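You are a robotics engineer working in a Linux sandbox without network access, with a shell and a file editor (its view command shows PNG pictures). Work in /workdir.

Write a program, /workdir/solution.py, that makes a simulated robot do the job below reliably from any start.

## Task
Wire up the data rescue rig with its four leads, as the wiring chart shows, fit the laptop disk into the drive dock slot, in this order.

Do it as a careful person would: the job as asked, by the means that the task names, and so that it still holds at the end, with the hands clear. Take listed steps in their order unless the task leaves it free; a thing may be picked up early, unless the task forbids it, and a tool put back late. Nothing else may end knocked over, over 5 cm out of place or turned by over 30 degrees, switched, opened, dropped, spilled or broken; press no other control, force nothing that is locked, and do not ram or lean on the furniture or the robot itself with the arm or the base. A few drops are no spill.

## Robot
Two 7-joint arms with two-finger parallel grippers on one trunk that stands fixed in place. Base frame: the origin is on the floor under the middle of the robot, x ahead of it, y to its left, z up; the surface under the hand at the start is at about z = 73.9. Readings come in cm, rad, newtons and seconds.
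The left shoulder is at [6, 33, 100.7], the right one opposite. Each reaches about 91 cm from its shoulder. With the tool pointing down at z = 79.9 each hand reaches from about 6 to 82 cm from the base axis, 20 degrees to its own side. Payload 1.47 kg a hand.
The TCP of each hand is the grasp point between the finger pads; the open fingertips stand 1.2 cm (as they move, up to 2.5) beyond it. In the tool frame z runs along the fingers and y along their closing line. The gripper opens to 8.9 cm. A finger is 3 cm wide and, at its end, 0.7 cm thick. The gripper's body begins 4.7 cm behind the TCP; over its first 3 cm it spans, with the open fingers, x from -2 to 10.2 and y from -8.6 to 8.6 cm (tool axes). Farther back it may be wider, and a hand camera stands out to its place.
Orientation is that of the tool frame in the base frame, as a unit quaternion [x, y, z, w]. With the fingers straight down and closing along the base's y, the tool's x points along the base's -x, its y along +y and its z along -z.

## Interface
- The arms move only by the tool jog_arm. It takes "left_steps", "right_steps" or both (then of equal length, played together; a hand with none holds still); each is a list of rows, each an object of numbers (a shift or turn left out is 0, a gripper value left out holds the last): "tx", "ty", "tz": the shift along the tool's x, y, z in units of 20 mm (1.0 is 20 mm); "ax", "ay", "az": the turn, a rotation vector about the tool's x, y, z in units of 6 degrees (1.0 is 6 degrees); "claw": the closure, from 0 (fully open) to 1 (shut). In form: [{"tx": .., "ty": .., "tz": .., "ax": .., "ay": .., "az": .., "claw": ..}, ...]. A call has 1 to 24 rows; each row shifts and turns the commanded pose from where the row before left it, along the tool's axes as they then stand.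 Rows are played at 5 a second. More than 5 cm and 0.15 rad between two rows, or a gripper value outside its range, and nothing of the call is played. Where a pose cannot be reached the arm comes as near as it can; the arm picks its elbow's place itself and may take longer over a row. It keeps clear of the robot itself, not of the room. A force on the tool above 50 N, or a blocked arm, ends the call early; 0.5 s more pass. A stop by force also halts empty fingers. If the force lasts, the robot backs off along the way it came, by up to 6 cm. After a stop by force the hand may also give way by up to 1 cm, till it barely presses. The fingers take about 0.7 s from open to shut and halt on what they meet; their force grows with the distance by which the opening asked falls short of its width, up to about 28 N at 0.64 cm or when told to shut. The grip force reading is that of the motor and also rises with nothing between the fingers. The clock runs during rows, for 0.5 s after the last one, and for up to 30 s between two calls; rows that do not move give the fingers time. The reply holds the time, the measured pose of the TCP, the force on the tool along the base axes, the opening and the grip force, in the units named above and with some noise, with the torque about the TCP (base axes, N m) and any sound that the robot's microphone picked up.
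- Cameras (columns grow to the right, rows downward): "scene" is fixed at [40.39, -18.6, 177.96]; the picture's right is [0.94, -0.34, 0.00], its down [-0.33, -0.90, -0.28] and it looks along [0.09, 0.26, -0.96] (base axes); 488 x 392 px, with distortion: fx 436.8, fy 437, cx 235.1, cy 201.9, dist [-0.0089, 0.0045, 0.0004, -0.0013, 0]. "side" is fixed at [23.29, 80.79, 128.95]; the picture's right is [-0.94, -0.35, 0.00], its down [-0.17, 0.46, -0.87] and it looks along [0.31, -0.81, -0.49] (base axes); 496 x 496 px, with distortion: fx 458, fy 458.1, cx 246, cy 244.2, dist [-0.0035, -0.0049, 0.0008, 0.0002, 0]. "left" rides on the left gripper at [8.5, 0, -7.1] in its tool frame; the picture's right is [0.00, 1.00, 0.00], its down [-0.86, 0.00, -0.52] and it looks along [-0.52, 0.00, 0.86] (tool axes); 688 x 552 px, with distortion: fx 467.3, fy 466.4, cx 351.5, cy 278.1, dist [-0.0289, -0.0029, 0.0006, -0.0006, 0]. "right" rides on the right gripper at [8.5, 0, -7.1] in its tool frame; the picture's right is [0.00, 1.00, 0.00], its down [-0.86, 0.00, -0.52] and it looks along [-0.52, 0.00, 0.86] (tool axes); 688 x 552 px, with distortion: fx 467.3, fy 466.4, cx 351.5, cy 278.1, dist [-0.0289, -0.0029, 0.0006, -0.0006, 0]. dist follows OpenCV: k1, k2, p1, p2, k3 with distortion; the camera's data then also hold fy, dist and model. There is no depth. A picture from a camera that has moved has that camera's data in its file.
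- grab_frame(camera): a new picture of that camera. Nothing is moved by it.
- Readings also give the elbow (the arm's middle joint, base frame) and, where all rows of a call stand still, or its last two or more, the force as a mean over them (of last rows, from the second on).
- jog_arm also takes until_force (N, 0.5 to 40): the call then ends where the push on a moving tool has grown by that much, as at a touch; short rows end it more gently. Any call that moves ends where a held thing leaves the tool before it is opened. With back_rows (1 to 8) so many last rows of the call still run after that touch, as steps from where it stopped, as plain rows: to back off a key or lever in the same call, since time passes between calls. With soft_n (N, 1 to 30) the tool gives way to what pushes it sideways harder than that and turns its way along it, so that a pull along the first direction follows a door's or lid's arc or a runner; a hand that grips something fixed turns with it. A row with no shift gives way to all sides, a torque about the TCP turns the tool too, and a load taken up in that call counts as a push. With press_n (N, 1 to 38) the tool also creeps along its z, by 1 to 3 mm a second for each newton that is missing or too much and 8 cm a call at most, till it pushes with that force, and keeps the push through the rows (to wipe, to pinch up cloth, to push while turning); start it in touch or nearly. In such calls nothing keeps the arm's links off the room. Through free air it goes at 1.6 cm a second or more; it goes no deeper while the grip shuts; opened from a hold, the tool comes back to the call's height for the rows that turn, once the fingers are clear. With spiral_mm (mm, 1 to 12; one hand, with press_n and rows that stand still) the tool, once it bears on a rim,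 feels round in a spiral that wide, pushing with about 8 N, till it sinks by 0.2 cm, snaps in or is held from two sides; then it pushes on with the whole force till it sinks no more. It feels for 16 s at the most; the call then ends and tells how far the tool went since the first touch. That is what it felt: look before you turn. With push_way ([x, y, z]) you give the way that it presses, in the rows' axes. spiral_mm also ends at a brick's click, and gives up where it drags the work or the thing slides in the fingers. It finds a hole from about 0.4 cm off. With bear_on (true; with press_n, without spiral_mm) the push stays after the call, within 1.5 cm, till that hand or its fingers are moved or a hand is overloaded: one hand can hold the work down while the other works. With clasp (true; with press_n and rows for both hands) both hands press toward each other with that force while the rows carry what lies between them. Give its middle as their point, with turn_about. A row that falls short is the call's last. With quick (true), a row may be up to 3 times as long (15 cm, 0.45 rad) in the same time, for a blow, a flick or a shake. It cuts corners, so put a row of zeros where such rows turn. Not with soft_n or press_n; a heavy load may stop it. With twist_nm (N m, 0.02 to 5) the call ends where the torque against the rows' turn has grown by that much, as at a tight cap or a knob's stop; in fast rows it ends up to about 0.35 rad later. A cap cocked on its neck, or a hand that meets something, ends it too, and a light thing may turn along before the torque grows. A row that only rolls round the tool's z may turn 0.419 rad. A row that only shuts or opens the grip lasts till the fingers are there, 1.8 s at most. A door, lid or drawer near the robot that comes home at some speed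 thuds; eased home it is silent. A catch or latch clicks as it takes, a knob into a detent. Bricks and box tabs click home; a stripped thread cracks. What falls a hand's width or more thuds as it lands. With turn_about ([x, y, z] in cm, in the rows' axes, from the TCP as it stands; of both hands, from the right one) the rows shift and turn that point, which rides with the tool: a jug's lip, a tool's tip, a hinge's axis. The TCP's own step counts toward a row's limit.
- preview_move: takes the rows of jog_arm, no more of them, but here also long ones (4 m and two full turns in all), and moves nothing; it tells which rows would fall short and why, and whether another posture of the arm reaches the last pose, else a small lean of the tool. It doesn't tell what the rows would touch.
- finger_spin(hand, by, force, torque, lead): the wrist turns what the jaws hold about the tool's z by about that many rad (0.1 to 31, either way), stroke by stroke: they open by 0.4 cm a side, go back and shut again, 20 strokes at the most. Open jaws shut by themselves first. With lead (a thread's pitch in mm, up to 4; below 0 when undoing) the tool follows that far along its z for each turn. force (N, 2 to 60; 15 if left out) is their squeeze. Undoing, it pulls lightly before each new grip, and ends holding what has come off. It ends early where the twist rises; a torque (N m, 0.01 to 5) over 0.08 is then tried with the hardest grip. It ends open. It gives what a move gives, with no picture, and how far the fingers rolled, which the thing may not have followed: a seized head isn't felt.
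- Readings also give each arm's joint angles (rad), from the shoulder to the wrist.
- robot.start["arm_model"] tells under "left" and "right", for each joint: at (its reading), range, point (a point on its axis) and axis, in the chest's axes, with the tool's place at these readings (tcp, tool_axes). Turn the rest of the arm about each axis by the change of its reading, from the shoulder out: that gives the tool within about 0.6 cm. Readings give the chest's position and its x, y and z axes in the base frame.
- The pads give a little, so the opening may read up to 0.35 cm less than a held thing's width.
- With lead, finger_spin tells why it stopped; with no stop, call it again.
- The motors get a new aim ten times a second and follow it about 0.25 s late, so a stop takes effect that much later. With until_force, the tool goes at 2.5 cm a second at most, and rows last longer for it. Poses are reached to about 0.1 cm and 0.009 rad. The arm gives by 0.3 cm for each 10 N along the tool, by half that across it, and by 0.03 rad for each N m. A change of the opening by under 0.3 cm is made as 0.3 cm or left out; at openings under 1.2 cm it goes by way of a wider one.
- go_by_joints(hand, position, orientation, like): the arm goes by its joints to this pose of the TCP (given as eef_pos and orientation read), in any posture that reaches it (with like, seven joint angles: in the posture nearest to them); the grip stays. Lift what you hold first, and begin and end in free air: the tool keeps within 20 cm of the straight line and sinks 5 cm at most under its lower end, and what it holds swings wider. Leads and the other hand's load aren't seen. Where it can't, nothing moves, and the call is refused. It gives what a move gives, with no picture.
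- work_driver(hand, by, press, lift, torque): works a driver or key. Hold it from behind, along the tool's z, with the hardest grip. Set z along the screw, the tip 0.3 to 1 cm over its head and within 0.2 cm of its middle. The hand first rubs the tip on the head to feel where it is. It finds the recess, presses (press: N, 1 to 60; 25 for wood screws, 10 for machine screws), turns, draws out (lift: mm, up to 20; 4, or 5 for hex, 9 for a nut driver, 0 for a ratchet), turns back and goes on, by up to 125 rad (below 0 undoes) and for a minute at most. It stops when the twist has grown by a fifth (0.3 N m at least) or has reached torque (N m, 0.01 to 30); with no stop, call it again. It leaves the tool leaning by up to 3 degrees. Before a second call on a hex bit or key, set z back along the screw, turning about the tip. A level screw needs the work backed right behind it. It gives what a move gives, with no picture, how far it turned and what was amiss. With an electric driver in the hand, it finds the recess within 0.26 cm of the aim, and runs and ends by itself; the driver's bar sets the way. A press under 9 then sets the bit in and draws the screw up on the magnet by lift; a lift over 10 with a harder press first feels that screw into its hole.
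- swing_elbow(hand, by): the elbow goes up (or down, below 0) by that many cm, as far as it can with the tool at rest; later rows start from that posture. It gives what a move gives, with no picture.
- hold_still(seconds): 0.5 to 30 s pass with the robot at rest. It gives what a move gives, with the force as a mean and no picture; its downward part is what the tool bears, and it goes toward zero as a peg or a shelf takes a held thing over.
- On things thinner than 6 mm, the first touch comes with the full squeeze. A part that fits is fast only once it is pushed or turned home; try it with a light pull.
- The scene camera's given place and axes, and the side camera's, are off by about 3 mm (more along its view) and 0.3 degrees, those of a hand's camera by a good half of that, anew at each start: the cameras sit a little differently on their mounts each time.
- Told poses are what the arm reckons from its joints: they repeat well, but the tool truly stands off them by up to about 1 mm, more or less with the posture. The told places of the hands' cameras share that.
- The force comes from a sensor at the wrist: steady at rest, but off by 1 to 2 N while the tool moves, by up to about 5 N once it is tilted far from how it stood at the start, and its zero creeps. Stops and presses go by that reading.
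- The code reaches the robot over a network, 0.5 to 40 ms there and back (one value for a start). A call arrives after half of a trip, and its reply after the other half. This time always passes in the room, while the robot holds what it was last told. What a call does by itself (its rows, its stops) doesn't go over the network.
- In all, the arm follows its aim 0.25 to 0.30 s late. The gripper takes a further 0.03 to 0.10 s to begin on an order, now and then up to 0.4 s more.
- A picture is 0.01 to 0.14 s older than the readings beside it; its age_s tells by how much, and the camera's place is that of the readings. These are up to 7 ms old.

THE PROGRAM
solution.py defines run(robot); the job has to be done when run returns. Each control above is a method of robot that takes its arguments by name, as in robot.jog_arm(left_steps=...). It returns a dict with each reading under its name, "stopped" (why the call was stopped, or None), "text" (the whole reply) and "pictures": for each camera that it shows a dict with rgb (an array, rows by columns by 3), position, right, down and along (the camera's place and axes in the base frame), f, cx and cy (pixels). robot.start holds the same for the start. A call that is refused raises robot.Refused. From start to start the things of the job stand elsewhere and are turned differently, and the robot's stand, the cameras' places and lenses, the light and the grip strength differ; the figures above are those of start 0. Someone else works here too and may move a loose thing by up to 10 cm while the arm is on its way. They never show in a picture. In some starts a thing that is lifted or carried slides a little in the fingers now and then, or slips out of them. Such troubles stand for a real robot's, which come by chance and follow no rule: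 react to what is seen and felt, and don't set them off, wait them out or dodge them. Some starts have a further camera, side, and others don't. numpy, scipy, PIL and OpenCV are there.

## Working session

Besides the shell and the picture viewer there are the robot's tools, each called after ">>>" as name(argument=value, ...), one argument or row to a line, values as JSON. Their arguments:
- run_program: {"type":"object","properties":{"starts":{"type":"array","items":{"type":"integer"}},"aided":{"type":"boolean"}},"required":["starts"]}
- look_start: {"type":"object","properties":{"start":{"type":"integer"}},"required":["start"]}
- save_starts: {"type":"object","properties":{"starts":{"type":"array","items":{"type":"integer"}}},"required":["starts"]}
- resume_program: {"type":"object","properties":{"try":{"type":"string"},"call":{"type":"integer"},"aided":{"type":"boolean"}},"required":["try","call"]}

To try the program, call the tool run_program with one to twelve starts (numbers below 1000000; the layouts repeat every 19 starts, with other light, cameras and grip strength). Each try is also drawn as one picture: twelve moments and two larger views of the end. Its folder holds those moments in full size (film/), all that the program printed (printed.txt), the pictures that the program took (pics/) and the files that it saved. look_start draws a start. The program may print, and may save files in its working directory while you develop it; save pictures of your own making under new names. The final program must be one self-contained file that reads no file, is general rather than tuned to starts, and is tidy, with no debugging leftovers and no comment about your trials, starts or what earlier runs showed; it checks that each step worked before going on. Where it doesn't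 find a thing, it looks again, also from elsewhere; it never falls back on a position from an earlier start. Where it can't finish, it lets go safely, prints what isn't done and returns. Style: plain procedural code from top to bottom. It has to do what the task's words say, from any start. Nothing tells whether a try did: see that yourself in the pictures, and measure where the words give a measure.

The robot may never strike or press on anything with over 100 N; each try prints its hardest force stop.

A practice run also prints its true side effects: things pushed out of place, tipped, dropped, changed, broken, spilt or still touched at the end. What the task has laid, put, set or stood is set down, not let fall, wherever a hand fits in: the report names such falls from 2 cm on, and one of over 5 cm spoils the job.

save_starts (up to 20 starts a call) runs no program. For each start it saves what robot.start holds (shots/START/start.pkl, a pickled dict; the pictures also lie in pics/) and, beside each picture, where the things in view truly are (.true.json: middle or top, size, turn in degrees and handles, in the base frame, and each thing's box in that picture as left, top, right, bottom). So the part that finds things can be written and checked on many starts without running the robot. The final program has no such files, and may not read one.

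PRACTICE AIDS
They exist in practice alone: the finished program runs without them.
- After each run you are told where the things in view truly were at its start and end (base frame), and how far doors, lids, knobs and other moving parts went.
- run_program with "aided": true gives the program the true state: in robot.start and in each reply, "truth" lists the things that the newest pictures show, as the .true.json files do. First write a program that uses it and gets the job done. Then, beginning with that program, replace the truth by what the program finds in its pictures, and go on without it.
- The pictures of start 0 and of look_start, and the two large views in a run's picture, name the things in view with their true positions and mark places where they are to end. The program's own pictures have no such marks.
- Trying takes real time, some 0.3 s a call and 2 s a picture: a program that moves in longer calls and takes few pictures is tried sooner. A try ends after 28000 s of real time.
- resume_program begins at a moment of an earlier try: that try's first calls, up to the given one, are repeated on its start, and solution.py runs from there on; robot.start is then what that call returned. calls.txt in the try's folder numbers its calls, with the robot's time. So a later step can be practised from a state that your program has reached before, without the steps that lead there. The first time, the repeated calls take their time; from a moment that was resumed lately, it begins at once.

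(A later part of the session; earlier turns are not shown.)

```bash
cd /workdir && cat src/p0_facts.py src/p3_arms.py
```

```text
"""Wire up the data rescue rig with its four leads, then fit the laptop disk into the dock.

Lengths are in cm, forces in N, and poses are 4 x 4 matrices in the base frame.
A device's frame lies on the table under the middle of its front, x pointing into it.
A plug's frame lies in the middle of its shoulder, x along the metal tip.
The disk's frame lies in the middle of its contact edge, z up, the label facing -x.
"""
from collections import Counter
from functools import lru_cache
from itertools import chain, product
from types import SimpleNamespace

import cv2
import numpy as np
from PIL import Image, ImageDraw, ImageFont
from scipy.ndimage import map_coordinates
from scipy.spatial.transform import Rotation

# ----------------------------------------------------------------------------------------
# The things of the job
# ----------------------------------------------------------------------------------------

# The wiring chart: each lead and the two sockets that it joins.
CHART = {
    "red": (("POWER UNIT", "12 V OUT"), ("DRIVE DOCK", "12 V IN")),
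    "blue": (("DRIVE DOCK", "DATA"), ("RESCUE COMPUTER", "SOURCE")),
    "yellow": (("RESCUE COMPUTER", "NETWORK"), ("BACKUP SERVER", "NETWORK")),
    "black": (("RESCUE COMPUTER", "VIDEO"), ("SMALL MONITOR", "VIDEO")),
}

# A plug's body (width, thickness), the length of its tip, and its socket's rim (width, height).
PLUGS = {
    "red": SimpleNamespace(width=1.2, thick=1.2, tip=1.0, rim=(0.72, 0.72)),
    "blue": SimpleNamespace(width=1.7, thick=1.0, tip=0.9, rim=(1.41, 0.66)),
    "yellow": SimpleNamespace(width=1.6, thick=1.4, tip=1.3, rim=(1.38, 1.01)),
    "black": SimpleNamespace(width=2.1, thick=1.1, tip=0.9, rim=(1.61, 0.66)),
}
BODY_LENGTH = 3.0
RELIEF_LENGTH = 1.0
SOCKET_HEIGHT = 4.5

# How far apart a lead's two plugs may be while its cable is still slack.
SPANS = {"red": 22.0, "blue": 22.0, "yellow": 22.0, "black": 34.0}

# For a device: how far to the right of the dock to look for it first, its case (depth, width,
# height) and the size of its printed name. For each of its sockets: its place to the right of
# the middle, its kind of plug and the size of its printed label.
DEVICES = {
    "POWER UNIT": SimpleNamespace(right=-14, case=(10.5, 9.8, 7.5), name=(7.86, 0.84), sockets={
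        "12 V OUT": (0.0, "red", (4.22, 0.67))}),
    "DRIVE DOCK": SimpleNamespace(right=0, case=(8.5, 11.8, 7.5), name=(7.68, 0.84), sockets={
        "12 V IN": (-2.8, "red", (3.18, 0.67)),
        "DATA": (2.8, "blue", (2.52, 0.67))}),
    "RESCUE COMPUTER": SimpleNamespace(right=21, case=(14.5, 21.6, 8.1), name=(12.46, 0.84), sockets={
        "SOURCE": (-7.8, "blue", (4.04, 0.67)),
        "KEYBOARD": (-2.6, "blue", (4.44, 0.56)),
        "VIDEO": (2.6, "black", (2.96, 0.67)),
        "NETWORK": (7.8, "yellow", (4.42, 0.62))}),
    "BACKUP SERVER": SimpleNamespace(right=40, case=(15.0, 9.8, 10.2), name=(8.12, 0.68), sockets={
        "NETWORK": (0.0, "yellow", (4.42, 0.62))}),
    "SMALL MONITOR": SimpleNamespace(right=55, case=(10.5, 12.8, 7.5), name=(10.44, 0.84), sockets={
        "VIDEO": (0.0, "black", (2.96, 0.67))}),
}
NAME_HEIGHT = 1.36
LABEL_HEIGHT = 6.27

# Boxes (x, y and z ranges) round the monitor's screen, in the monitor's frame, and round the
# label feeder at the other end of the row, in the dock's.
SCREEN = ((7.0, 10.0), (-16.5, 6.5), (7.0, 23.5))
FEEDER = ((-18.0, -4.0), (39.5, 49.5), (0.0, 8.0))

# How far the bench reaches in front of the devices.
BENCH_DEPTH = 30.0

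# The disk (thickness, width, height), its label's words (text, right, up, size), the size of
# its contacts' frame, and the floor of the dock's slot in the dock's frame.
DISK = (0.95, 7.0, 10.0)
DISK_LABEL = (("Skerrytek", 0.05, 8.14, (4.48, 0.9)),
              ("500", -1.11, 6.88, (2.09, 0.96)), ("GB", 1.24, 6.89, (1.77, 0.96)),
              ("Ticket", -0.87, 5.65, (3.27, 0.97)), ("44", 1.79, 5.61, (1.35, 0.9)),
              ("Copy", -1.43, 4.39, (2.02, 0.82)), ("all", 0.27, 4.48, (0.87, 0.66)),
              ("files", 1.7, 4.49, (1.53, 0.69)))
CONTACTS = (4.3, 0.4)
DISK_BOX = ((-0.5, 0.5), (-3.5, 3.5), (0.0, 10.0))
STAND = (((-3.0, 3.0), (-4.8, 4.8), (-0.7, -0.2)), ((-1.6, 1.6), (-4.5, 4.5), (-0.7, 2.1)))
SLOT_FLOOR = (5.32, 0.0, 4.4)

FULL_OPENING = 8.9
EMPTY = 0.1
UP = np.array([0.0, 0.0, 1.0])

# What is known of the robot and the room; run() fills it in.
job = SimpleNamespace()


class Trouble(Exception):
    """A step did not work out."""


def attempt(step, *arguments):
    """Take a step and tell if it worked; if not, print why."""
    try:
        step(*arguments)
    except (Trouble, job.robot.Refused) as trouble:
        print("Note:", trouble)
        return False
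    return True


# ----------------------------------------------------------------------------------------
# Geometry
# ----------------------------------------------------------------------------------------

def turn_matrix(vector):
    return cv2.Rodrigues(np.asarray(vector, float))[0]


def turn_vector(matrix):
    return Rotation.from_matrix(matrix[:3, :3]).as_rotvec()


def frame(place=(0, 0, 0), yaw=0.0, pitch=0.0, roll=0.0):
    """The pose at a place, turned by yaw, pitch and roll in degrees."""
    pose = np.eye(4)
    pose[:3, :3] = Rotation.from_euler("ZYX", [yaw, pitch, roll], degrees=True).as_matrix()
    pose[:3, 3] = place
    return pose


def inverse(pose):
    return np.linalg.inv(pose)


def place_of(pose):
    return pose[:3, 3].copy()


def yaw_of(pose):
    return np.degrees(np.arctan2(pose[1, 0], pose[0, 0]))


def wrapped(degrees):
    return (degrees + 180) % 360 - 180


def shifted(pose, by):
    """The pose moved by a vector of the base frame."""
    pose = pose.copy()
    pose[:3, 3] += by
    return pose


def nudged(pose, change):
    """The pose moved by a shift and a turn vector in its own axes."""
    step = np.eye(4)
    step[:3, 3] = change[:3]
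    step[:3, :3] = turn_matrix(change[3:])
    return pose @ step


def difference(pose, other):
    """The change that nudges one pose into the other."""
    step = inverse(pose) @ other
    return np.r_[step[:3, 3], turn_vector(step)]


def distance(pose, other):
    return np.linalg.norm(pose[:3, 3] - other[:3, 3])


def poses_between(start, end, step):
    """Evenly spaced poses on the straight way from one pose to another, without the first."""
    change = difference(start, end)
    count = int(np.linalg.norm(change * [1, 1, 1, 5, 5, 5]) / step) + 1
    return [nudged(start, change * (index + 1) / count) for index in range(count)]


def placed(pose, points):
    return np.asarray(points, float) @ pose[:3, :3].T + pose[:3, 3]


def corners(xs, ys, zs):
    return np.array([(x, y, z) for x in xs for y in ys for z in zs], float)


def improve(change, residuals, slack, outlier=np.inf):
    """One robust Gauss-Newton step on a pose change whose parts have the spreads slack."""
    slack = np.asarray(slack, float)
    free = np.flatnonzero(slack)
    now = residuals(change)
    steps = np.diag([0.02] * 3 + [0.004] * 3)[free]
    slopes = np.array([(residuals(change + step) - now) / step.sum() for step in steps])
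    weighted = slopes / (1 + (now / outlier) ** 2)
    change = change.copy()
    change[free] -= np.linalg.solve(weighted @ slopes.T + np.diag(slack[free] ** -2.0),
                                    weighted @ now + change[free] / slack[free] ** 2)
    return change


def finger_reach(opening):
    """How far the fingertips stand beyond the TCP; the fingers swing on links of 5.5 cm."""
    return np.sqrt(5.5 ** 2 - (opening / 2 - 0.9) ** 2) - 3.02


def finger_blocks(opening):
    """Boxes (x, y and z ranges in the tool frame) round both fingers and their links."""
    end, inner = finger_reach(opening), opening / 2
    return [((-half, half), (side * inner, side * (inner + thick)), (end - far, end - near))
            for half, thick, near, far in ((1.6, 0.65, 0.0, 2.0), (0.8, 1.3, 0.45, 3.8),
                                           (1.7, 0.8, 1.6, 3.8), (1.9, 2.9, 3.6, 6.0),
                                           (1.9, 4.4, 5.0, 9.0))
            for side in (-1, 1)]


# ----------------------------------------------------------------------------------------
# The arms' postures
# ----------------------------------------------------------------------------------------

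AWKWARD = 3.5


def tool_pose(place, yaw=0.0, tilt=0.0):
    """Fingers down and the camera looking along the yaw; tilt swings the fingertips forward."""
    return frame(place, yaw, pitch=180 - tilt)


def make_hand(name, start):
    """An arm's chain of joints in the base frame, and the told pose of its camera on the tool."""
    model = start["arm_model"][name]
    chest = frame(start["chest position"])
    chest[:3, :3] = Rotation.from_matrix(np.transpose(start["chest axes"])).as_matrix()
    end = frame(model["tcp"])
    end[:3, :3] = Rotation.from_matrix(np.transpose(model["tool_axes"])).as_matrix()
    axes = np.array(model["axis"]) @ chest[:3, :3].T
    hand = SimpleNamespace(
        name=name, side=1 if name == "left" else -1, at=np.array(model["at"]),
        limits=np.transpose(model["range"]), points=placed(chest, model["point"]),
        axes=axes / np.linalg.norm(axes, axis=1, keepdims=True), end=chest @ end,
        mount=np.eye(4), at_rest=np.zeros(3), parked=False, load=None)
    hand.aim = tool_of(hand)
    hand.camera = inverse(hand.aim) @ make_view(start["pictures"][name]).pose
    return hand


def tool_of(hand):
    pose = frame(job.reading[hand.name + "_eef_pos"])
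    pose[:3, :3] = Rotation.from_quat(job.reading[hand.name + "_orientation"]).as_matrix()
    return pose


def joints_of(hand):
    return np.array(job.reading[hand.name + "_joint angles"], float)


def roll_sign(hand):
    return 1 if joints_of(hand)[6] > 0 else -1


def force_on(hand):
    return np.array(job.reading[hand.name + "_ft_force"], float)


def opening_of(hand):
    return job.reading[hand.name + "_grip_width"]


def forward(hand, joints):
    """The tool's pose, and a point and the axis of every joint, at these joint angles."""
    moved, points, axes = np.eye(4), [], []
    for point, axis, angle in zip(hand.points, hand.axes, joints - hand.at):
        points.append(placed(moved, point))
        axes.append(moved[:3, :3] @ axis)
        hinge = np.eye(4)
        hinge[:3, :3] = turn_matrix(axis * angle)
        hinge[:3, 3] = point - hinge[:3, :3] @ point
        moved = moved @ hinge
    return moved @ hand.end, np.array(points), np.array(axes)


def swivel_of(points):
    """How far the elbow is swung to the left about the line from shoulder to wrist."""
    (x, y, z), elbow = points[4] - points[0], points[3] - points[0]
    left = np.array([-y, x, 0]) * np.sqrt(x * x + y * y + z * z)
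    return np.arctan2(elbow @ left, elbow @ [-x * z, -y * z, x * x + y * y])


def solve_joints(hand, pose, joints, swivel=None):
    """Joint angles near the given ones that reach a pose, with that swivel if given, or None."""
    for _ in range(30):
        now, points, axes = forward(hand, joints)
        error = np.r_[(pose[:3, 3] - now[:3, 3]) / 30, turn_vector(pose[:3, :3] @ now[:3, :3].T)]
        slopes = np.vstack([np.cross(axes, now[:3, 3] - points).T / 30, axes.T])
        if swivel is not None:
            row, swung = np.zeros(7), swivel_of(points)
            for joint in range(4):
                trial = points.copy()
                trial[joint:] += 1e-4 * np.cross(axes[joint], points[joint:] - points[joint])
                row[joint] = (swivel_of(trial) - swung) / 1e-4
            error, slopes = np.r_[error, swivel - swung], np.vstack([slopes, row])
        if np.abs(error).max() < 5e-4:
            return joints
        step = slopes.T @ np.linalg.solve(slopes @ slopes.T + 1e-5 * np.eye(len(error)), error)
        joints = joints + step * min(1, 0.5 / np.abs(step).max())
    return None


def postures(hand, pose):
    """The postures (cost, joints) that reach a pose, the best first.

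    The shoulder gives each place of the elbow in two ways, one of them wound half a turn round.
    """
    found = []
    x, y, _ = place_of(pose) - hand.points[0]
    upright = solve_joints(hand, pose, np.array(
        [-hand.side * np.arctan2(y, x), 0.4, 0, 2.1, 0, 0.7,
         hand.side * (np.radians(yaw_of(pose)) - np.arctan2(y, x))]), 0.0)
    for swivels in (range(0, 49, 12), range(-12, -49, -12)):
        joints = upright
        for swivel in swivels:
            if joints is not None:
                joints = solve_joints(hand, pose, joints, np.radians(swivel))
            if joints is None:
                break
            room = wall_room(hand, joints)
            for twin in (joints, joints * [1, -1, 1, 1, 1, 1, 1] + [np.pi, 0, np.pi, 0, 0, 0, 0]):
                twin = np.radians(wrapped(np.degrees(twin)))
                margin, bend = joint_margin(hand, twin), twin[3]
                cost = ((swivel / 40) ** 2 + 8 * max(0.35 - margin, 0) + 20 * max(0.15 - margin, 0)
                        + 2 * max(1 - bend, 0) + 10 * max(0.5 - bend, 0) + max(4 - room, 0)
                        + 0.2 * max(-hand.side * pose[1, 3] - 8, 0) + 0.2 * (np.cos(twin[2]) < 0))
                if margin > 0.04 and bend > 0.25 and room > 0:
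                    found.append((cost, twin))
    return sorted(found, key=lambda posture: posture[0])


def reach_costs(hand, pose):
    """How awkward a pose is at best, for each sign of the wrist's roll that reaches it.

    The roll's stop lies where the camera faces the shoulder, so what is held cannot be
    taken from one sign to the other there. Swinging the elbow moves the stop out of the way.
    """
    return {sign: cost for cost, joints in reversed(postures(hand, pose))
            for sign in (-1, 1) if has_sign(joints, sign)}


def has_sign(joints, sign):
    """Whether the wrist's roll has that sign; far from its stop it has both."""
    return sign * joints[6] > -1.0


def joint_margin(hand, joints):
    return np.minimum(joints - hand.limits[0], hand.limits[1] - joints).min()


def wall_room(hand, joints):
    """How much nearer the arm may come to the wall at the monitor's end of the bench."""
    elbow, wrist = forward(hand, joints)[1][[3, 5]]
    room = elbow[1] - job.hands["right"].points[0, 1] + 8
    if "SMALL MONITOR" not in job.devices:
        return room
    elbow_room, wrist_room = placed(inverse(job.devices["SMALL MONITOR"]), [elbow, wrist])[:, 1] + 14
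    return min(max(room, elbow_room), wrist_room)


# ----------------------------------------------------------------------------------------
# Moving
# ----------------------------------------------------------------------------------------

CRUISE_HEIGHT = 16.0


def jog(hand, goal, step=2.0, **options):
    """Move the tool straight to a near pose in steps of that length; tell if it was stopped."""
    start, change = hand.aim, difference(hand.aim, goal)
    count = int(max(np.linalg.norm(change[:3]) / step, np.linalg.norm(change[3:]) / 0.12)) + 1
    count = min(count, 24)
    rows = []
    for index in range(count):
        shift = turn_matrix(change[3:] * index / count).T @ change[:3] / count / 2
        turn = np.degrees(change[3:]) / count / 6
        rows.append(dict(zip(("tx", "ty", "tz", "ax", "ay", "az"), map(float, (*shift, *turn)))))
    job.reading = job.robot.jog_arm(**{hand.name + "_steps": rows}, **options)
    now, stopped = tool_of(hand), bool(job.reading["stopped"])
    hand.aim = goal
    if stopped and "until_force" in options:
        way = place_of(goal) - place_of(start)
        short = (place_of(goal) - place_of(now)) @ way / (way @ way + 1e-9)
        hand.aim = shifted(goal, -short * way)
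    elif stopped or distance(now, goal) > 0.5 + 0.1 * np.linalg.norm(force_on(hand)):
        print("  jog short", job.reading["stopped"], place_of(now) - place_of(goal))  #D
        hand.aim = now
    return stopped


def settle(hand, goal):
    """Bring the tool to a near pose as exactly as the arm allows."""
    jog(hand, goal, step=0.8)
    for _ in range(2):
        error = place_of(goal) - place_of(tool_of(hand))
        if not 0.04 < np.abs(error[1:]).max() < 0.4:
            break
        jog(hand, shifted(hand.aim, 0.8 * error))


def set_opening(hand, opening):
    claw = float(np.clip(1 - opening / FULL_OPENING, 0, 1))
    if opening == 0 or abs(opening - opening_of(hand)) > 0.15:
        job.reading = job.robot.jog_arm(**{hand.name + "_steps": [{"claw": claw}]})


def waypoints(hand, start, end, stray, depth=4):
    """Stops (pose, joints) up to the end, between which moves by joints stay nearly straight.

    Gives None where there are no such stops.
    """
    off = 0.0
    for part in (0.25, 0.75, 0.5):
        joints = start[1] + part * (end[1] - start[1])
        passed = forward(hand, joints)[0]
        wanted = nudged(start[0], part * difference(start[0], end[0]))
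        if abs(start[1][6] - end[1][6]) > 2:
            wanted[:3, :3] = passed[:3, :3]
        off = max(off, distance(passed, wanted) + 4 * np.linalg.norm(difference(passed, wanted)[3:]))
    if off < stray:
        return [end]
    joints = solve_joints(hand, wanted, joints) if depth else None
    if joints is None or joint_margin(hand, joints) < 0.02:
        return None
    first = waypoints(hand, start, (wanted, joints), stray, depth - 1)
    second = first and waypoints(hand, (wanted, joints), end, stray, depth - 1)
    return second and first + second


def balk(hand, reason):
    """The trouble of an arm that cannot go on; later plans favour the other arm or posture."""
    job.balks[hand.name, roll_sign(hand)] += 2
    return Trouble("the %s arm %s" % (hand.name, reason))


def give_way(hand):
    """Follow what pulls the hand, if anything does, so that a caught cable goes slack and drops."""
    pull = force_on(hand) - hand.at_rest
    strength = np.linalg.norm(pull)
    if strength > 3:
        print("  give way", pull, place_of(hand.aim))  #D
        jog(hand, shifted(hand.aim, 5 * pull / strength), step=0.5,
            until_force=float(min(strength + 4, 40)))


def follow(hand, stops):
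    """Move by joints from stop to stop; tell if the robot took all those moves."""
    for pose, joints in stops:
        try:
            job.reading = job.robot.go_by_joints(
                hand=hand.name, position=place_of(pose).tolist(), like=joints.tolist(),
                orientation=Rotation.from_matrix(pose[:3, :3]).as_quat().tolist())
        except job.robot.Refused:
            print("  REFUSED", joints_of(hand), joints)  #D
            return False
        hand.aim = pose
        if np.abs(joints_of(hand) - joints).max() > 0.5: print("  posture", joints, joints_of(hand))  #D
        if job.reading["stopped"] or distance(tool_of(hand), pose) > 1.0:
            hand.aim = tool_of(hand)
            print("  stop", job.reading["stopped"], place_of(pose), place_of(hand.aim), force_on(hand))  #D
            give_way(hand)
            raise Trouble("the %s arm was held up on its way" % hand.name)
    return True


def travel(hand, goal, sign=None, stray=0.8):
    """Move the tool nearly straight to a pose, in the best posture with that sign of roll."""
    sign, start = sign or roll_sign(hand), (tool_of(hand), joints_of(hand))
    routes = (waypoints(hand, start, (goal, joints), stray)
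              for _, joints in postures(hand, goal) if has_sign(joints, sign))
    stops = next(filter(None, routes), None)
    if not (stops and follow(hand, stops)):
        print("  by jog", joints_of(hand), place_of(goal))  #D
        if np.linalg.norm(difference(hand.aim, goal)[3:]) < 1:
            jog(hand, goal)
        if np.abs(difference(tool_of(hand), goal) * [1, 1, 1, 10, 10, 10]).max() > 1:
            raise balk(hand, "cannot reach a pose")


def rise(hand):
    """Take an empty hand up until it is above everything on the table, and unwind its shoulder."""
    for _ in range(8):
        give_way(hand)
        lack = job.table + CRUISE_HEIGHT - hand.aim[2, 3]
        if lack < 1:
            break
        goal = shifted(hand.aim, UP * lack)
        if roll_sign(hand) not in reach_costs(hand, goal):
            goal = shifted(goal, (hand.points[0] - place_of(goal)) * (0.1, 0.1, 0))
        if not jog(hand, goal, step=0.5, until_force=5) and distance(hand.aim, goal) > 1:
            travel(hand, goal)
    else:
        raise Trouble("the %s hand does not come free" % hand.name)
    if np.cos(joints_of(hand)[2]) < 0:
        upper_arm_upright = np.array([0.4, 0, 0, 1.7, 0, 1.44, 2.2 * roll_sign(hand)])
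        travel(hand, forward(hand, upper_arm_upright)[0], stray=3.0)


def rest_pose(hand, sign):
    """A pose in free air in front of the hand's own shoulder, clear of the other arm's work."""
    place = np.r_[hand.points[0, :2] + (25, 3 * hand.side), job.table + 27]
    return tool_pose(place, (7 - 35 * sign) * hand.side)


def park(hand):
    if not hand.parked:
        rise(hand)
        travel(hand, rest_pose(hand, roll_sign(hand)), stray=3.0)
        hand.parked = True


def fly(hand, goal, sign=None):
    """Take an empty hand over everything to a pose, with the other hand out of the way."""
    costs, now = reach_costs(hand, goal), roll_sign(hand)
    if not costs:
        raise balk(hand, "cannot reach a pose")
    sign = sign or min(costs, key=lambda one: costs[one] + 2 * (one != now))
    for other in job.hands.values():
        if other is not hand:
            park(other)
    hand.parked = False
    rise(hand)
    if sign != now:
        travel(hand, rest_pose(hand, now), stray=3.0)
        travel(hand, rest_pose(hand, sign), sign, stray=3.0)
    lack = job.table + CRUISE_HEIGHT - goal[2, 3]
    if lack > 1:
        travel(hand, goal @ frame((0, 0, lack / goal[2, 2])), stray=2.0)
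    travel(hand, goal, stray=0.8 if lack > 1 else 2.0)
    if np.linalg.norm(force_on(hand)) < 6:
        hand.at_rest = force_on(hand)


def hand_view(hand, picture):
    """A view of a hand's camera, with the hand's own fingers masked."""
    view = make_view(picture, hand.mount)
    view.tool = view.pose @ inverse(hand.camera @ hand.mount)
    for block in finger_blocks(opening_of(hand)):
        blank_out(view, view.open, placed(view.tool, corners(*block)))
    return view


def look(hand):
    return hand_view(hand, job.robot.grab_frame(camera=hand.name)["pictures"][hand.name])


def look_at(target, yaw, tilt, span, hands=None):
    """A view of a place from that far, by the hand that gets there most easily, or None."""
    def effort(hand):
        return np.linalg.norm(target - hand.points[0]) + 12 * hand.parked

    for hand in sorted(hands or job.hands.values(), key=effort):
        tool = tool_pose((0, 0, 0), yaw, tilt)
        tool = shifted(tool, target - placed(tool @ hand.camera, (0, 0, span)))
        if any(cost < AWKWARD for cost, _ in postures(hand, tool)) and attempt(fly, hand, tool):
            set_opening(hand, FULL_OPENING)
            return look(hand)
    return None
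```

```bash
cd /workdir && cat src/p5_plan.py
```

```text
# ----------------------------------------------------------------------------------------
# Planning
# ----------------------------------------------------------------------------------------

HOVER = 6.0
LANE_WIDTH = 3.3
LOOP_DEPTH = 22.0
ANYWHERE = (-np.inf, 1)


def solid_points():
    """Points over the tops of the things that a hand must not touch."""
    points = []
    for pose, (xs, ys, zs) in solid_things():
        grid = [np.linspace(*ends, int((ends[1] - ends[0]) / 0.6) + 2) for ends in (xs, ys)]
        points.append(placed(pose, corners(*grid, zs[1:])))
    return np.vstack(points)


def lead_spots(view, mask, colour, hanging):
    """Where the pixels of a lead lie: on the table, or on a cable that hangs from a socket."""
    rows, columns = np.nonzero((lead_mask(view, colour) * mask)[::3, ::3])
    rays = np.c_[3 * columns, 3 * rows, np.ones(len(rows))] @ inverse(view.lens).T
    rays = rays @ view.pose[:3, :3].T
    rays /= rays[:, 2:]
    eye = place_of(view.pose)
    spots = eye + rays * (job.table + 0.4 - eye[2])
    for _ in range(4 * hanging):
        height = np.interp(on_rig(spots)[:, 0], (-17, -6), (0.4, SOCKET_HEIGHT))
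        spots = eye + rays * (job.table + height - eye[2])[:, None]
    return spots


def lead_points(view, colours, plug=None):
    """Wherever the leads of these colours may be, as a view shows them, but for one plug."""
    mask = table_mask(view)
    for block in plug_blocks(plug.colour) if plug else ():
        blank_out(view, mask, placed(plug.pose, corners(*block)), rim=6)
    return np.vstack([lead_spots(view, mask, colour, hanging) for colour in colours
                      for hanging in {socket in job.fitted for socket in CHART[colour]}])


def other_things(view, colour):
    """Points of everything but the lead of that colour."""
    return np.vstack([solid_points(), lead_points(view, [one for one in CHART if one != colour])])


def own_lane(colour):
    """A lane in the part of the bench where a loose lead is in no other's way."""
    return min(map(lane_of, CHART[colour])) + 5.5


def shut_in(colour, place):
    """Whether a fitted cable hangs between a place and a lead's own part of the bench."""
    ahead, aside, _ = on_rig(place)
    low, high = sorted((aside, own_lane(colour)))
    return ahead > -LOOP_DEPTH and any(
        other != colour and low < lane_of(socket) < high for socket, other in job.fitted.items())


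def gripper_blocks(opening):
    """Boxes round the fingers, the gripper's body and its camera."""
    return finger_blocks(opening) + [((-3.2, 3.2), (-4.5, 4.5), (-12, -4.4)),
                                     ((-5.4, 6.6), (-2.5, 2.5), (-12, -8.0)),
                                     ((6.6, 11.4), (-2.0, 2.0), (-12, -6.1))]


def hand_blocks(opening):
    """Boxes round the gripper and round what its fingers hold."""
    between = (-1.6, 1.6), (-opening / 2, opening / 2), (0, finger_reach(opening))
    return gripper_blocks(opening) + [between]


def fingertip_height(tool, opening):
    """How far the lowest point of the fingers is above the table."""
    return min(placed(tool, plate)[:, 2].min() for plate in finger_plates(opening)) - job.table


def gaps(tool, blocks, points):
    """How far each near point stays from a hand that comes in along its fingers."""
    near = points[np.linalg.norm(points - place_of(tool), axis=1) < 20]
    local, gap = placed(inverse(tool), near), np.full(len(near) + 1, 9.0)
    for block in blocks:
        low, high = np.sort(block, axis=1).T
        low[2] = -np.inf
        outside = np.maximum(np.maximum(low - local, local - high), 0)
        gap[1:] = np.minimum(gap[1:], np.linalg.norm(outside, axis=1))
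    return gap


def grasp_pose(pose, opening, back, tilt, turn=0):
    """The tool's pose with the fingertips just off the table, so far behind a plug's shoulder."""
    tool = tool_pose(placed(pose, (-back, 0, 0)), yaw_of(pose) + turn, tilt)
    tool = tool @ frame((0, 0, 0.4 - finger_reach(opening)))
    return shifted(tool, UP * (0.15 - fingertip_height(tool, opening)))


def grasps(plug, home):
    """Ways to take hold of a plug, the best first. Only a square one will do for plugging in."""
    solids, clutter = solid_points(), lead_points(plug.sight[0], CHART, plug)
    width, found = PLUGS[plug.colour].width, []
    near = solids[np.linalg.norm(solids - place_of(plug.pose), axis=1) < 22]
    for back, tilt, turn, spare in product((2.0, 2.5, 1.2, 3.2, 0.2, 4.9, 6.2),
                                           (0, 10, 22, 35, -10, -22, -35, -48), (0, 180), (1.5, 0.7)):
        tool = grasp_pose(plug.pose, width + spare, back, tilt, turn)
        blocks = hand_blocks(width + spare)
        square = back in (2.0, 2.5) and abs(tilt) <= 10
        if square and home is not None:
            square = gaps(home @ inverse(plug.pose) @ tool, hand_blocks(width), solids).min() > 0.1
        cost = (abs(back - 2) * 0.5 + abs(tilt) / 12 + turn / 50 + 0.3 * (spare < 1)
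                + (4 + 3 * job.shifts[plug.colour]) * (not square)
                + 4 * job.misses[plug.colour, back])
        room = gaps(tool, blocks, near).min()
        if room > 0.15:
            caught = np.count_nonzero(gaps(tool, blocks, clutter) < 0.1)
            found.append(SimpleNamespace(
                tool=tool, opening=width + spare, square=square, back=back,
                style=(back, tilt, turn, spare, int(caught), round(float(room), 1)),  #D
                cost=cost + 2 * max(0.8 - room, 0) + min(caught, 6) * 1.2 + caught / 12))
    return sorted(found, key=lambda grasp: grasp.cost)


def arm_for(poses):
    """The (cost, hand, sign of roll) that reaches all these tool poses best, or None."""
    choices = []
    for hand in job.hands.values():
        costs = {sign: 0.7 * hand.parked + 0.5 * (sign != roll_sign(hand)) for sign in (-1, 1)}
        for pose in poses:
            options = reach_costs(hand, pose) if costs else {}
            costs = {sign: costs[sign] + options[sign] * 3 / len(poses) for sign in costs
                     if options.get(sign, np.inf) < AWKWARD}
        choices += [(cost + job.balks[hand.name, sign], hand, sign) for sign, cost in costs.items()]
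    return min(choices, key=lambda choice: choice[0], default=None)


def plan_grasp(plug, home, spot):
    """The best grasp and arm that take a plug home or else to a free spot, or None."""
    best = None
    for grasp in grasps(plug, home)[:120]:
        if best and grasp.cost > best.cost:
            break
        for goal, detour in ((home if grasp.square else None, 0), (spot, 6 * grasp.square)):
            if goal is None:
                continue
            ends = [goal @ frame((ahead, 0, 0)) @ inverse(plug.pose) @ grasp.tool
                    for ahead in ((0, -6) if goal is home else (0,))]
            arm = arm_for([grasp.tool, grasp.tool @ frame((0, 0, -HOVER))] + ends)
            if arm:
                grasp.cost += arm[0] + detour * (home is not None)
                grasp.hand, grasp.sign, grasp.square = arm[1], arm[2], goal is home
                best = grasp if not best or grasp.cost < best.cost else best
                break
    return best


def cable_stretches(view, colour):
    """Poses on the straight stretches of a lead that lie free on the table, x along the cable."""
    spots, stretches = lead_spots(view, table_mask(view), colour, False), []
    for spot in np.unique(spots.round(), axis=0):
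        near = spots[np.linalg.norm(spots - spot, axis=1) < 1.9]
        (across, along), axes = np.linalg.eigh(np.cov(near[:, :2].T, bias=True))
        pose = frame(near.mean(0), np.degrees(np.arctan2(axes[1, 1], axes[0, 1])))
        if (along > 0.8 and across < 0.07 and on_rig(spot)[0] > -LOOP_DEPTH - 2
                and all(distance(pose, end) > 15 for end in fitted_ends(colour))
                and not shut_in(colour, spot)):
            stretches.append(pose)
    return stretches


def plan_pull(view, colour, near):
    """A grasp of a lead's cable that pulls it to its own part of the bench, or None.

    It lies as near to a pose as may be or, without one, as far from that part.
    """
    things, opening = other_things(view, colour), 2.6
    middle = job.rig @ frame((-16, own_lane(colour), 0.4))
    for pose in sorted(cable_stretches(view, colour), key=lambda one: (
            -distance(one, middle) if near is None else distance(one, near))):
        way = (place_of(middle) - place_of(pose)) / distance(middle, pose)
        choices = []
        for part, turn in product((1, 0.7, 0.5), (0, 180)):
            pull = way * part * np.clip(distance(middle, pose) + 3, 7, 14)
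            tool = grasp_pose(pose, opening, 0, 0, turn)
            ends = [tool, tool @ frame((0, 0, -HOVER)), shifted(tool, pull)]
            room = min(gaps(end, hand_blocks(opening), things).min() for end in ends)
            arm = room > 0.4 and arm_for(ends)
            if arm:
                choices.append(SimpleNamespace(
                    cost=arm[0] - 20 * part, hand=arm[1], sign=arm[2], tool=tool, opening=opening,
                    pose=pose, spot=shifted(pose, pull)))
        if choices:
            return min(choices, key=lambda grasp: grasp.cost)
    return None


def free_spot(plug, bound):
    """A pose near a plug's own where it would lie clear of everything, beyond a bound."""
    things, (edge, side) = other_things(plug.sight[0], plug.colour), bound
    now, best = on_rig(place_of(plug.pose)), None
    anchors = fitted_ends(plug.colour)
    mates = [on_rig(place_of(pose))[1] for pose in [mate.pose for mate in plug.mates] + anchors]
    for ahead, aside in product((-6, -8, -10, -13, -16), now[1] + np.arange(-18, 19)):
        spot = job.rig @ frame((ahead, aside, PLUGS[plug.colour].thick / 2))
        room = gaps(grasp_pose(spot, 3.4, 2.0, 0), hand_blocks(3.4), things).min()
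        lane = min([abs(lane_of(socket) - aside) for socket in job.fitted] + [9])
        crossing = sum(max(4.5 - (aside - mate) * np.sign(now[1] - mate), 0) for mate in mates)
        cost = (np.hypot(ahead - now[0], aside - now[1]) / 3 + abs(ahead + 8) / 4
                + 8 * max(1.3 - room, 0) + 3 * max(5 - lane, 0)
                + 30 * shut_in(plug.colour, place_of(spot))
                + np.interp(side * (aside - edge), (0, 1, 4), (30, 5, 0))
                + sum(10 * max(distance(spot, end) - SPANS[plug.colour], 0) for end in anchors)
                + (10 if anchors else 3) * crossing)
        if not best or cost < best[0]:
            best = cost, spot
    return best[1]


def next_move(todo):
    """The next plug to move (None if it is not found), its socket (None to clear it away),
    and the bound (lane, side) beyond which it may be laid down.

    The sockets to do come as (colour, socket), from right to left. A fitted cable hangs over
    the table in front of its sockets, so the plugs that lie there are cleared away first.
    """
    colour, socket = todo[0]
    plugs, lane, second = find_plugs(colour), lane_of(socket), dict(todo[1:2]).get(colour)
    if not plugs:
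        return None, socket, ANYWHERE
    if len(plugs) == 2 and on_rig(plug_middle(plugs[0].pose))[1] < lane + LANE_WIDTH:
        return plugs[0], second, (lane + LANE_WIDTH, 1)
    edges = [lane_of(one) + side * LANE_WIDTH for one in CHART[colour] for side in (-1, 1)
             if one in (socket, second, *job.fitted)] + [on_rig(plug_middle(plugs[-1].pose))[1]]
    for other in dict(todo[:3]):
        if other == colour or job.shifts[other] + job.failures[colour] >= 4:
            continue
        side = 1 if own_lane(other) > own_lane(colour) else -1
        edge, others = side * max(side * one for one in edges), find_plugs(other)[::side]
        places = [on_rig(plug_middle(plug.pose)) for plug in others]
        if any(ahead > -LOOP_DEPTH and side * (aside - edge) < 0 for ahead, aside, _ in places):
            if len(others) == 2 and side * (places[0][1] - edge) < 4:
                return others[0], None, (edge + 4.5 * side, side)
            return others[-1], None, (edge, side)
    return plugs[-1], socket, ANYWHERE
```

```bash
cd /workdir && cat src/p6_leads.py
```

```text
# ----------------------------------------------------------------------------------------
# Wiring
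# ----------------------------------------------------------------------------------------

def look_again(hand, plug):
    """The plug as the hand's camera now shows it; a stiff cable may hold its tail up."""
    view = look(hand)
    near = [one for one in plugs_in(view, plug.colour, [plug.pose])
            if distance(one.pose, plug.pose) < 2.5]
    if not near:
        raise Trouble("a %s plug is no longer where it was" % plug.colour)
    again = min(near, key=lambda one: distance(one.pose, plug.pose))
    again.mates = plug.mates
    pose, share = fit_outline(again.sight, *plug_shape(plug.colour, view, again.pose), again.pose,
                              [0.5, 0.5, 0.3, 0, 0.2, 0.2])
    print("  again", difference(plug.pose, again.pose)[[0, 1, 5]] * [1, 1, 57], round(float(again.sureness), 2), "free", (difference(again.pose, pose) * [1, 1, 1, 57, 57, 57])[[0, 2, 4]], round(share, 2))  #D
    if share > 0.8 and not -0.07 < pose[2, 0] < 0.18:
        lowest = min(placed(pose, corners(*block))[:, 2].min() for block in plug_blocks(plug.colour))
        ray = place_of(pose) - place_of(view.pose)
        again.pose = shifted(pose, ray * (job.table - lowest) / ray[2])
    return again


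def approach(grasp):
    """Bring a grasp's hand over its place, opened for it."""
    rise(grasp.hand)
    set_opening(grasp.hand, grasp.opening)
    fly(grasp.hand, grasp.tool @ frame((0, 0, -HOVER)), grasp.sign)


def hover_over(plug, home, spot):
    """Bring a hand over a plug. Gives the plug as seen from there, and the grasp for it or None."""
    grasp = plan_grasp(plug, home, spot)
    for _ in range(3):
        if not grasp:
            return plug, None
        approach(grasp)
        plug = look_again(grasp.hand, plug)
        former, grasp = grasp, plan_grasp(plug, home, spot)
        if (grasp and grasp.hand is former.hand and grasp.sign == former.sign
                and np.abs(difference(former.tool, grasp.tool) * [1, 1, 1, 8, 8, 8]).max() < 1):
            return plug, grasp
    if grasp:
        approach(grasp)
    return plug, grasp


def close_on(hand, tool):
    """Go down to a grasp until the fingertips touch the table, and shut the fingers."""
    if not jog(hand, tool @ frame((0, 0, -0.3)), step=0.2, until_force=4):
        jog(hand, tool @ frame((0, 0, 0.6)), step=0.1, until_force=3)
    above = tool_of(hand)[2, 3] + 0.15 - tool[2, 3]
    if above > 0.7:
        raise Trouble("the %s fingers came down on something" % hand.name)
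    jog(hand, shifted(tool, UP * above))
    set_opening(hand, 0)
    print("  gripped above %.2f" % above, end=" ")  #D
    if opening_of(hand) < EMPTY:
        raise Trouble("the %s fingers shut on nothing" % hand.name)


def pick_cable(colour, near):
    """Take hold of a lead's cable, to draw out a plug that is hidden or out of reach."""
    for view in lead_views(colour):
        grasp = plan_pull(view, colour, near)
        if grasp:
            break
    else:
        raise Trouble("no hand can get at the %s lead" % colour)
    approach(grasp)
    hand, again = grasp.hand, plan_pull(look(grasp.hand), colour, grasp.pose)
    if again and again.hand is hand and again.sign == grasp.sign:
        grasp = again
        travel(hand, grasp.tool @ frame((0, 0, -HOVER)))
    print("  cable", hand.name, on_rig(place_of(grasp.pose)), on_rig(place_of(grasp.spot)), round(yaw_of(grasp.pose)), bool(again))  #D
    close_on(hand, grasp.tool)
    print("width", opening_of(hand))  #D
    hand.load = SimpleNamespace(colour=colour, hold=inverse(grasp.tool) @ grasp.pose,
                                width=opening_of(hand), spot=grasp.spot, square=False)
    return hand


def pick_plug(plug, socket, bound):
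    """Take hold of a plug or, where that cannot be done, of its cable. Gives the hand."""
    job.misses[plug.colour] += 1
    moves = job.shifts[plug.colour] + job.failures[plug.colour]
    if job.misses[plug.colour] % 3 == 0 or moves < 6 and shut_in(plug.colour, plug_middle(plug.pose)):
        return pick_cable(plug.colour, plug.pose)
    spot = free_spot(plug, bound)
    plug, grasp = hover_over(plug, socket and socket_pose(socket), spot)
    if not grasp:
        return pick_cable(plug.colour, plug.pose)
    hand = grasp.hand
    job.misses[plug.colour, grasp.back] += 1
    print("  grasp", hand.name, grasp.sign, grasp.style, grasp.square, round(grasp.cost, 1))  #D
    set_opening(hand, grasp.opening)
    if jog(hand, grasp.tool @ frame((0, 0, -1.9)), step=0.5, until_force=5):
        raise Trouble("the hand met something above a %s plug" % plug.colour)
    if distance(look_again(hand, plug).pose, plug.pose) > 0.7:
        raise Trouble("a %s plug moved under the hand" % plug.colour)
    close_on(hand, grasp.tool)
    excess = opening_of(hand) - PLUGS[plug.colour].width
    print("excess %.2f" % excess, job.reading[hand.name + "_grasp_force"])  #D
    hold = inverse(shifted(grasp.tool, place_of(tool_of(hand)) - place_of(grasp.tool))) @ plug.pose
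    hold[1, 3] = (inverse(grasp.tool) @ plug.pose)[1, 3]
    hand.load = SimpleNamespace(colour=plug.colour, hold=hold, width=opening_of(hand), spot=spot,
                                square=grasp.square and abs(excess) < 0.13)
    hand.load.seen = held_plug(hand, look(hand))
    return hand


def held_plug(hand, view):
    """The pixel at which a view shows the middle of the held plug."""
    colour, guess = hand.load.colour, view.tool @ hand.load.hold
    sight = view, colour_layer(view, colour), np.ones_like(view.open)
    pose, _ = fit_outline(sight, *plug_shape(colour, view, guess), guess,
                          [0.5, 0.05, 0.5, 0, 0.2, 0.02], reaches=(24, 16, 10, 6, 4, 3))
    print("  held", (difference(guess, pose) * [1, 1, 1, 57, 57, 57])[[0, 2, 4]], round(_, 2), project(view, plug_middle(pose)))  #D
    return project(view, plug_middle(pose))


def check_grip(hand):
    if opening_of(hand) < hand.load.width - 0.2:
        raise Trouble("something slipped from the %s hand" % hand.name)


def check_hold(hand):
    """Make sure that the held plug has not slid in the fingers. Gives the view that shows it."""
    check_grip(hand)
    view = look(hand)
    if np.linalg.norm(held_plug(hand, view) - hand.load.seen) > 10:
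        raise Trouble("a %s plug slid in the fingers" % hand.load.colour)
    return view


def carry(hand, goal, lift):
    """Carry the held plug over a pose, at least so high above the table and clear of everything."""
    start, end, solids = hand.aim, goal @ inverse(hand.load.hold), solid_points()
    body = np.vstack([placed(hand.load.hold, corners(*block))
                      for block in plug_blocks(hand.load.colour)])
    blocks = hand_blocks(opening_of(hand)) + [np.transpose([body.min(0), body.max(0)])]
    for height in np.arange(min(lift, 13), 14):
        up, over = (shifted(pose, UP * (job.table + height - (pose @ hand.load.hold)[2, 3]))
                    for pose in (start, end))
        rooms = [gaps(pose, blocks, solids).min() for pose in [up] + poses_between(up, over, 0.8)]
        if min(rooms) > min(0.8, 0.9 * rooms[0], 0.9 * rooms[-1]):
            break
    if height > lift: print("  carry at", height)  #D
    for pose in poses_between(start, up, 2.8) + poses_between(up, over, 3.5):
        before = hand.aim
        travel(hand, pose, stray=0.4)
        check_grip(hand)
        if np.linalg.norm(force_on(hand) - hand.at_rest) > 3: print("  pull", force_on(hand) - hand.at_rest)  #D
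        if np.linalg.norm(force_on(hand) - hand.at_rest) > 6:
            jog(hand, before)
            hand.load.spot = None
            raise Trouble("the %s lead is caught" % hand.load.colour)


def put_down(hand):
    """Lower what the hand holds until it rests on something, and let go of it."""
    for height, step, force in ((0.9, 0.5, 9), (0.2, 0.15, 4)):
        drop = fingertip_height(hand.aim, opening_of(hand)) - height
        if drop > 0 and jog(hand, shifted(hand.aim, -UP * drop), step=step, until_force=force):
            if height > 0.5: print("  put down early", hand.aim[2, 3] - job.table, force_on(hand))  #D
            break
    let_go(hand)


def let_go(hand):
    """Open the fingers a little and draw the hand back along them."""
    set_opening(hand, min(max(opening_of(hand), 1.2) + 0.9, FULL_OPENING))
    hand.load = None
    jog(hand, hand.aim @ frame((0, 0, -4)), step=1.5)


def ease_off(hand):
    """Take the strain off a hand that presses on something."""
    jog(hand, shifted(hand.aim, place_of(tool_of(hand)) - place_of(hand.aim)), step=0.5)


def push_in(hand, home, way, limit):
    """Push on towards the tool's home pose, giving way sideways, up to a limit of force.

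    Yields how far short of home the tool is and how hard it pushes, and None for a plug's snap.
    """
    at_rest, step = force_on(hand), 0.4 * way
    for _ in range(30):
        stopped = jog(hand, shifted(hand.aim, step), step=0.2)
        load = force_on(hand) - at_rest
        push, lack = -load @ way, (place_of(home) - place_of(tool_of(hand))) @ way
        print("%.2f:%.0f" % (lack, push), end=" ")  #D
        if "snap" in job.reading["text"]:
            jog(hand, shifted(hand.aim, 0.15 * way))
            print("snap", load)  #D
            yield None
        yield lack, push
        if stopped or push > limit or lack < -0.3:
            print("end", load)  #D
            return
        step = (0.3 if push < limit - 9 else 0.15) * way + 0.04 * (load + push * way)


def start_plug(hand, home, way):
    """Push the held plug from just outside its socket; it ends "home", "started" or "blocked"."""
    tip = PLUGS[hand.load.colour].tip
    settle(hand, shifted(home, -way * (tip + 0.3)))
    touch, limit = None, min(1.05 * job.reading[hand.name + "_grasp_force"], 36)
    for state in push_in(hand, home, way, limit):
        if state is None:
            return "home"
        lack, push = state
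        touch = touch or (state if push > 2 else None)
        if touch and push > touch[1] + 9 and lack > max(touch[0] - 0.08, 0.6):
            return "blocked"
    return "started" if touch and lack < touch[0] - 0.15 else "blocked"


def press_home(hand, goal):
    """Press on the back of a started plug, with a finger each side of its cable."""
    plug, way = PLUGS[hand.load.colour], goal[:3, 0]
    set_opening(hand, plug.width + 0.9)
    hand.load = None
    home = tool_pose(placed(goal, (-BODY_LENGTH - 1.55, 0, finger_reach(0.8) - 1.1)),
                     yaw_of(hand.aim) + 180)
    jog(hand, shifted(hand.aim, -way * (plug.tip + 2.5)), step=1.0)
    settle(hand, shifted(home, -way * (plug.tip + 0.2)))
    set_opening(hand, 0.8)
    done = any(state is None or (state[0] < 0.1 and state[1] > 35)
               for state in push_in(hand, home, way, 41))
    jog(hand, shifted(home, -way * plug.tip), step=0.5)
    return done


def plug_in(hand, socket):
    """Carry the held plug to its socket and push it in; tell if it went fully home."""
    load, device = hand.load, job.devices[socket[0]]
    goal, tip = socket_pose(socket), PLUGS[load.colour].tip
    carry(hand, goal @ frame((-tip - 5, 0, 0)), 5.4)
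    travel(hand, goal @ frame((-tip - 1.3, 0, 0)) @ inverse(load.hold))
    view = check_hold(hand)
    for block in plug_blocks(load.colour):
        blank_out(view, view.open, placed(view.tool @ load.hold, corners(*block)), rim=1)
    seen, score = fit_print(view, socket_print(socket), device, [0.3, 0.3, 0, 0, 0, 0],
                            widths=(3.5, 2.0, 1.0))
    print("  socket", difference(device, seen)[:2], round(score, 2))  #D
    if score > 0.65:
        goal = seen @ inverse(device) @ goal
    way = goal[:3, 0]
    for aside, up in ((0, 0.04), (0, 0.2), (0, -0.13), (0.15, 0), (-0.15, 0), (0, 0.36), (0, -0.3)):
        home = goal @ frame((0, aside, up)) @ inverse(load.hold)
        outcome = start_plug(hand, home, way)
        if outcome != "blocked":
            break
        print("blocked", force_on(hand))  #D
        jog(hand, shifted(home, -way * (tip + 0.3)), step=0.5)
        check_hold(hand)
    else:
        raise Trouble("the %s plug did not go into %s" % (load.colour, " ".join(socket)))
    ease_off(hand)
    job.fitted[socket] = load.colour
    done = outcome == "home" or press_home(hand, goal)
    let_go(hand)
    return done


def lay_aside(hand):
    """Put the held plug down on its free spot, or else right where the hand is."""
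    load = hand.load
    load.width = opening_of(hand)
    job.shifts[load.colour] += 1
    ahead, _, height = on_rig(place_of(hand.aim @ load.hold))
    if height > 3 and ahead > -4:
        jog(hand, shifted(hand.aim, job.rig[:3, 0] * (-4 - ahead)), step=1.0)
    if opening_of(hand) >= EMPTY and load.spot is not None:
        attempt(carry, hand, load.spot, max(2.2, height))
    if opening_of(hand) >= EMPTY:
        put_down(hand)
    hand.load = None


def move_plug(todo):
    """Make the next move with a plug. Gives the socket in which it stopped short, if any."""
    try:
        plug, socket, bound = next_move(todo)
        print(round(job.reading["clock"]), "MOVE", plug.colour if plug else "none", socket)  #D
        hand = pick_plug(plug, socket, bound) if plug else pick_cable(todo[0][0], None)
        if not hand.load.square:
            lay_aside(hand)
        elif not plug_in(hand, socket):
            return socket
        job.misses.clear()
    except Trouble as trouble:
        print("Note:", trouble)
        job.failures[todo[0][0]] += 1
        for hand in job.hands.values():
            if hand.load:
                lay_aside(hand)
    job.views = []
    return None


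def empty_sockets():
    """The sockets of the chart whose rim can be seen, so that no plug is in them."""
    empty = []
    for name, device in job.devices.items():
        view = look_at_front(device)
        for socket in job.fitted if view else ():
            if socket[0] == name:
                score = fit_print(view, socket_print(socket), device, [0.3, 0.3, 0, 0, 0, 0],
                                  widths=(2.0, 1.0))[1]
                print(" %.2f" % score, end="")  #D
                empty += [socket] * int(score > 0.58)
    return empty


def wire_up():
    """Fit all the leads as the chart shows, and see that none has come out again."""
    for _ in range(40):
        if not any(map(open_sockets, CHART)):
            for socket in empty_sockets():
                job.failures[job.fitted.pop(socket)] += 1
        todo = sorted(((colour, socket) for colour in CHART for socket in open_sockets(colour)),
                      key=lambda entry: (job.failures[entry[0]] // 5, lane_of(entry[1])))
        if not todo:
            return
        if job.failures[todo[0][0]] >= 10:
            break
        stuck = move_plug(todo)
        if stuck:
            raise Trouble("the %s plug stopped short in %s" % (job.fitted.pop(stuck), " ".join(stuck)))
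    raise Trouble("too many attempts at the leads failed")
```

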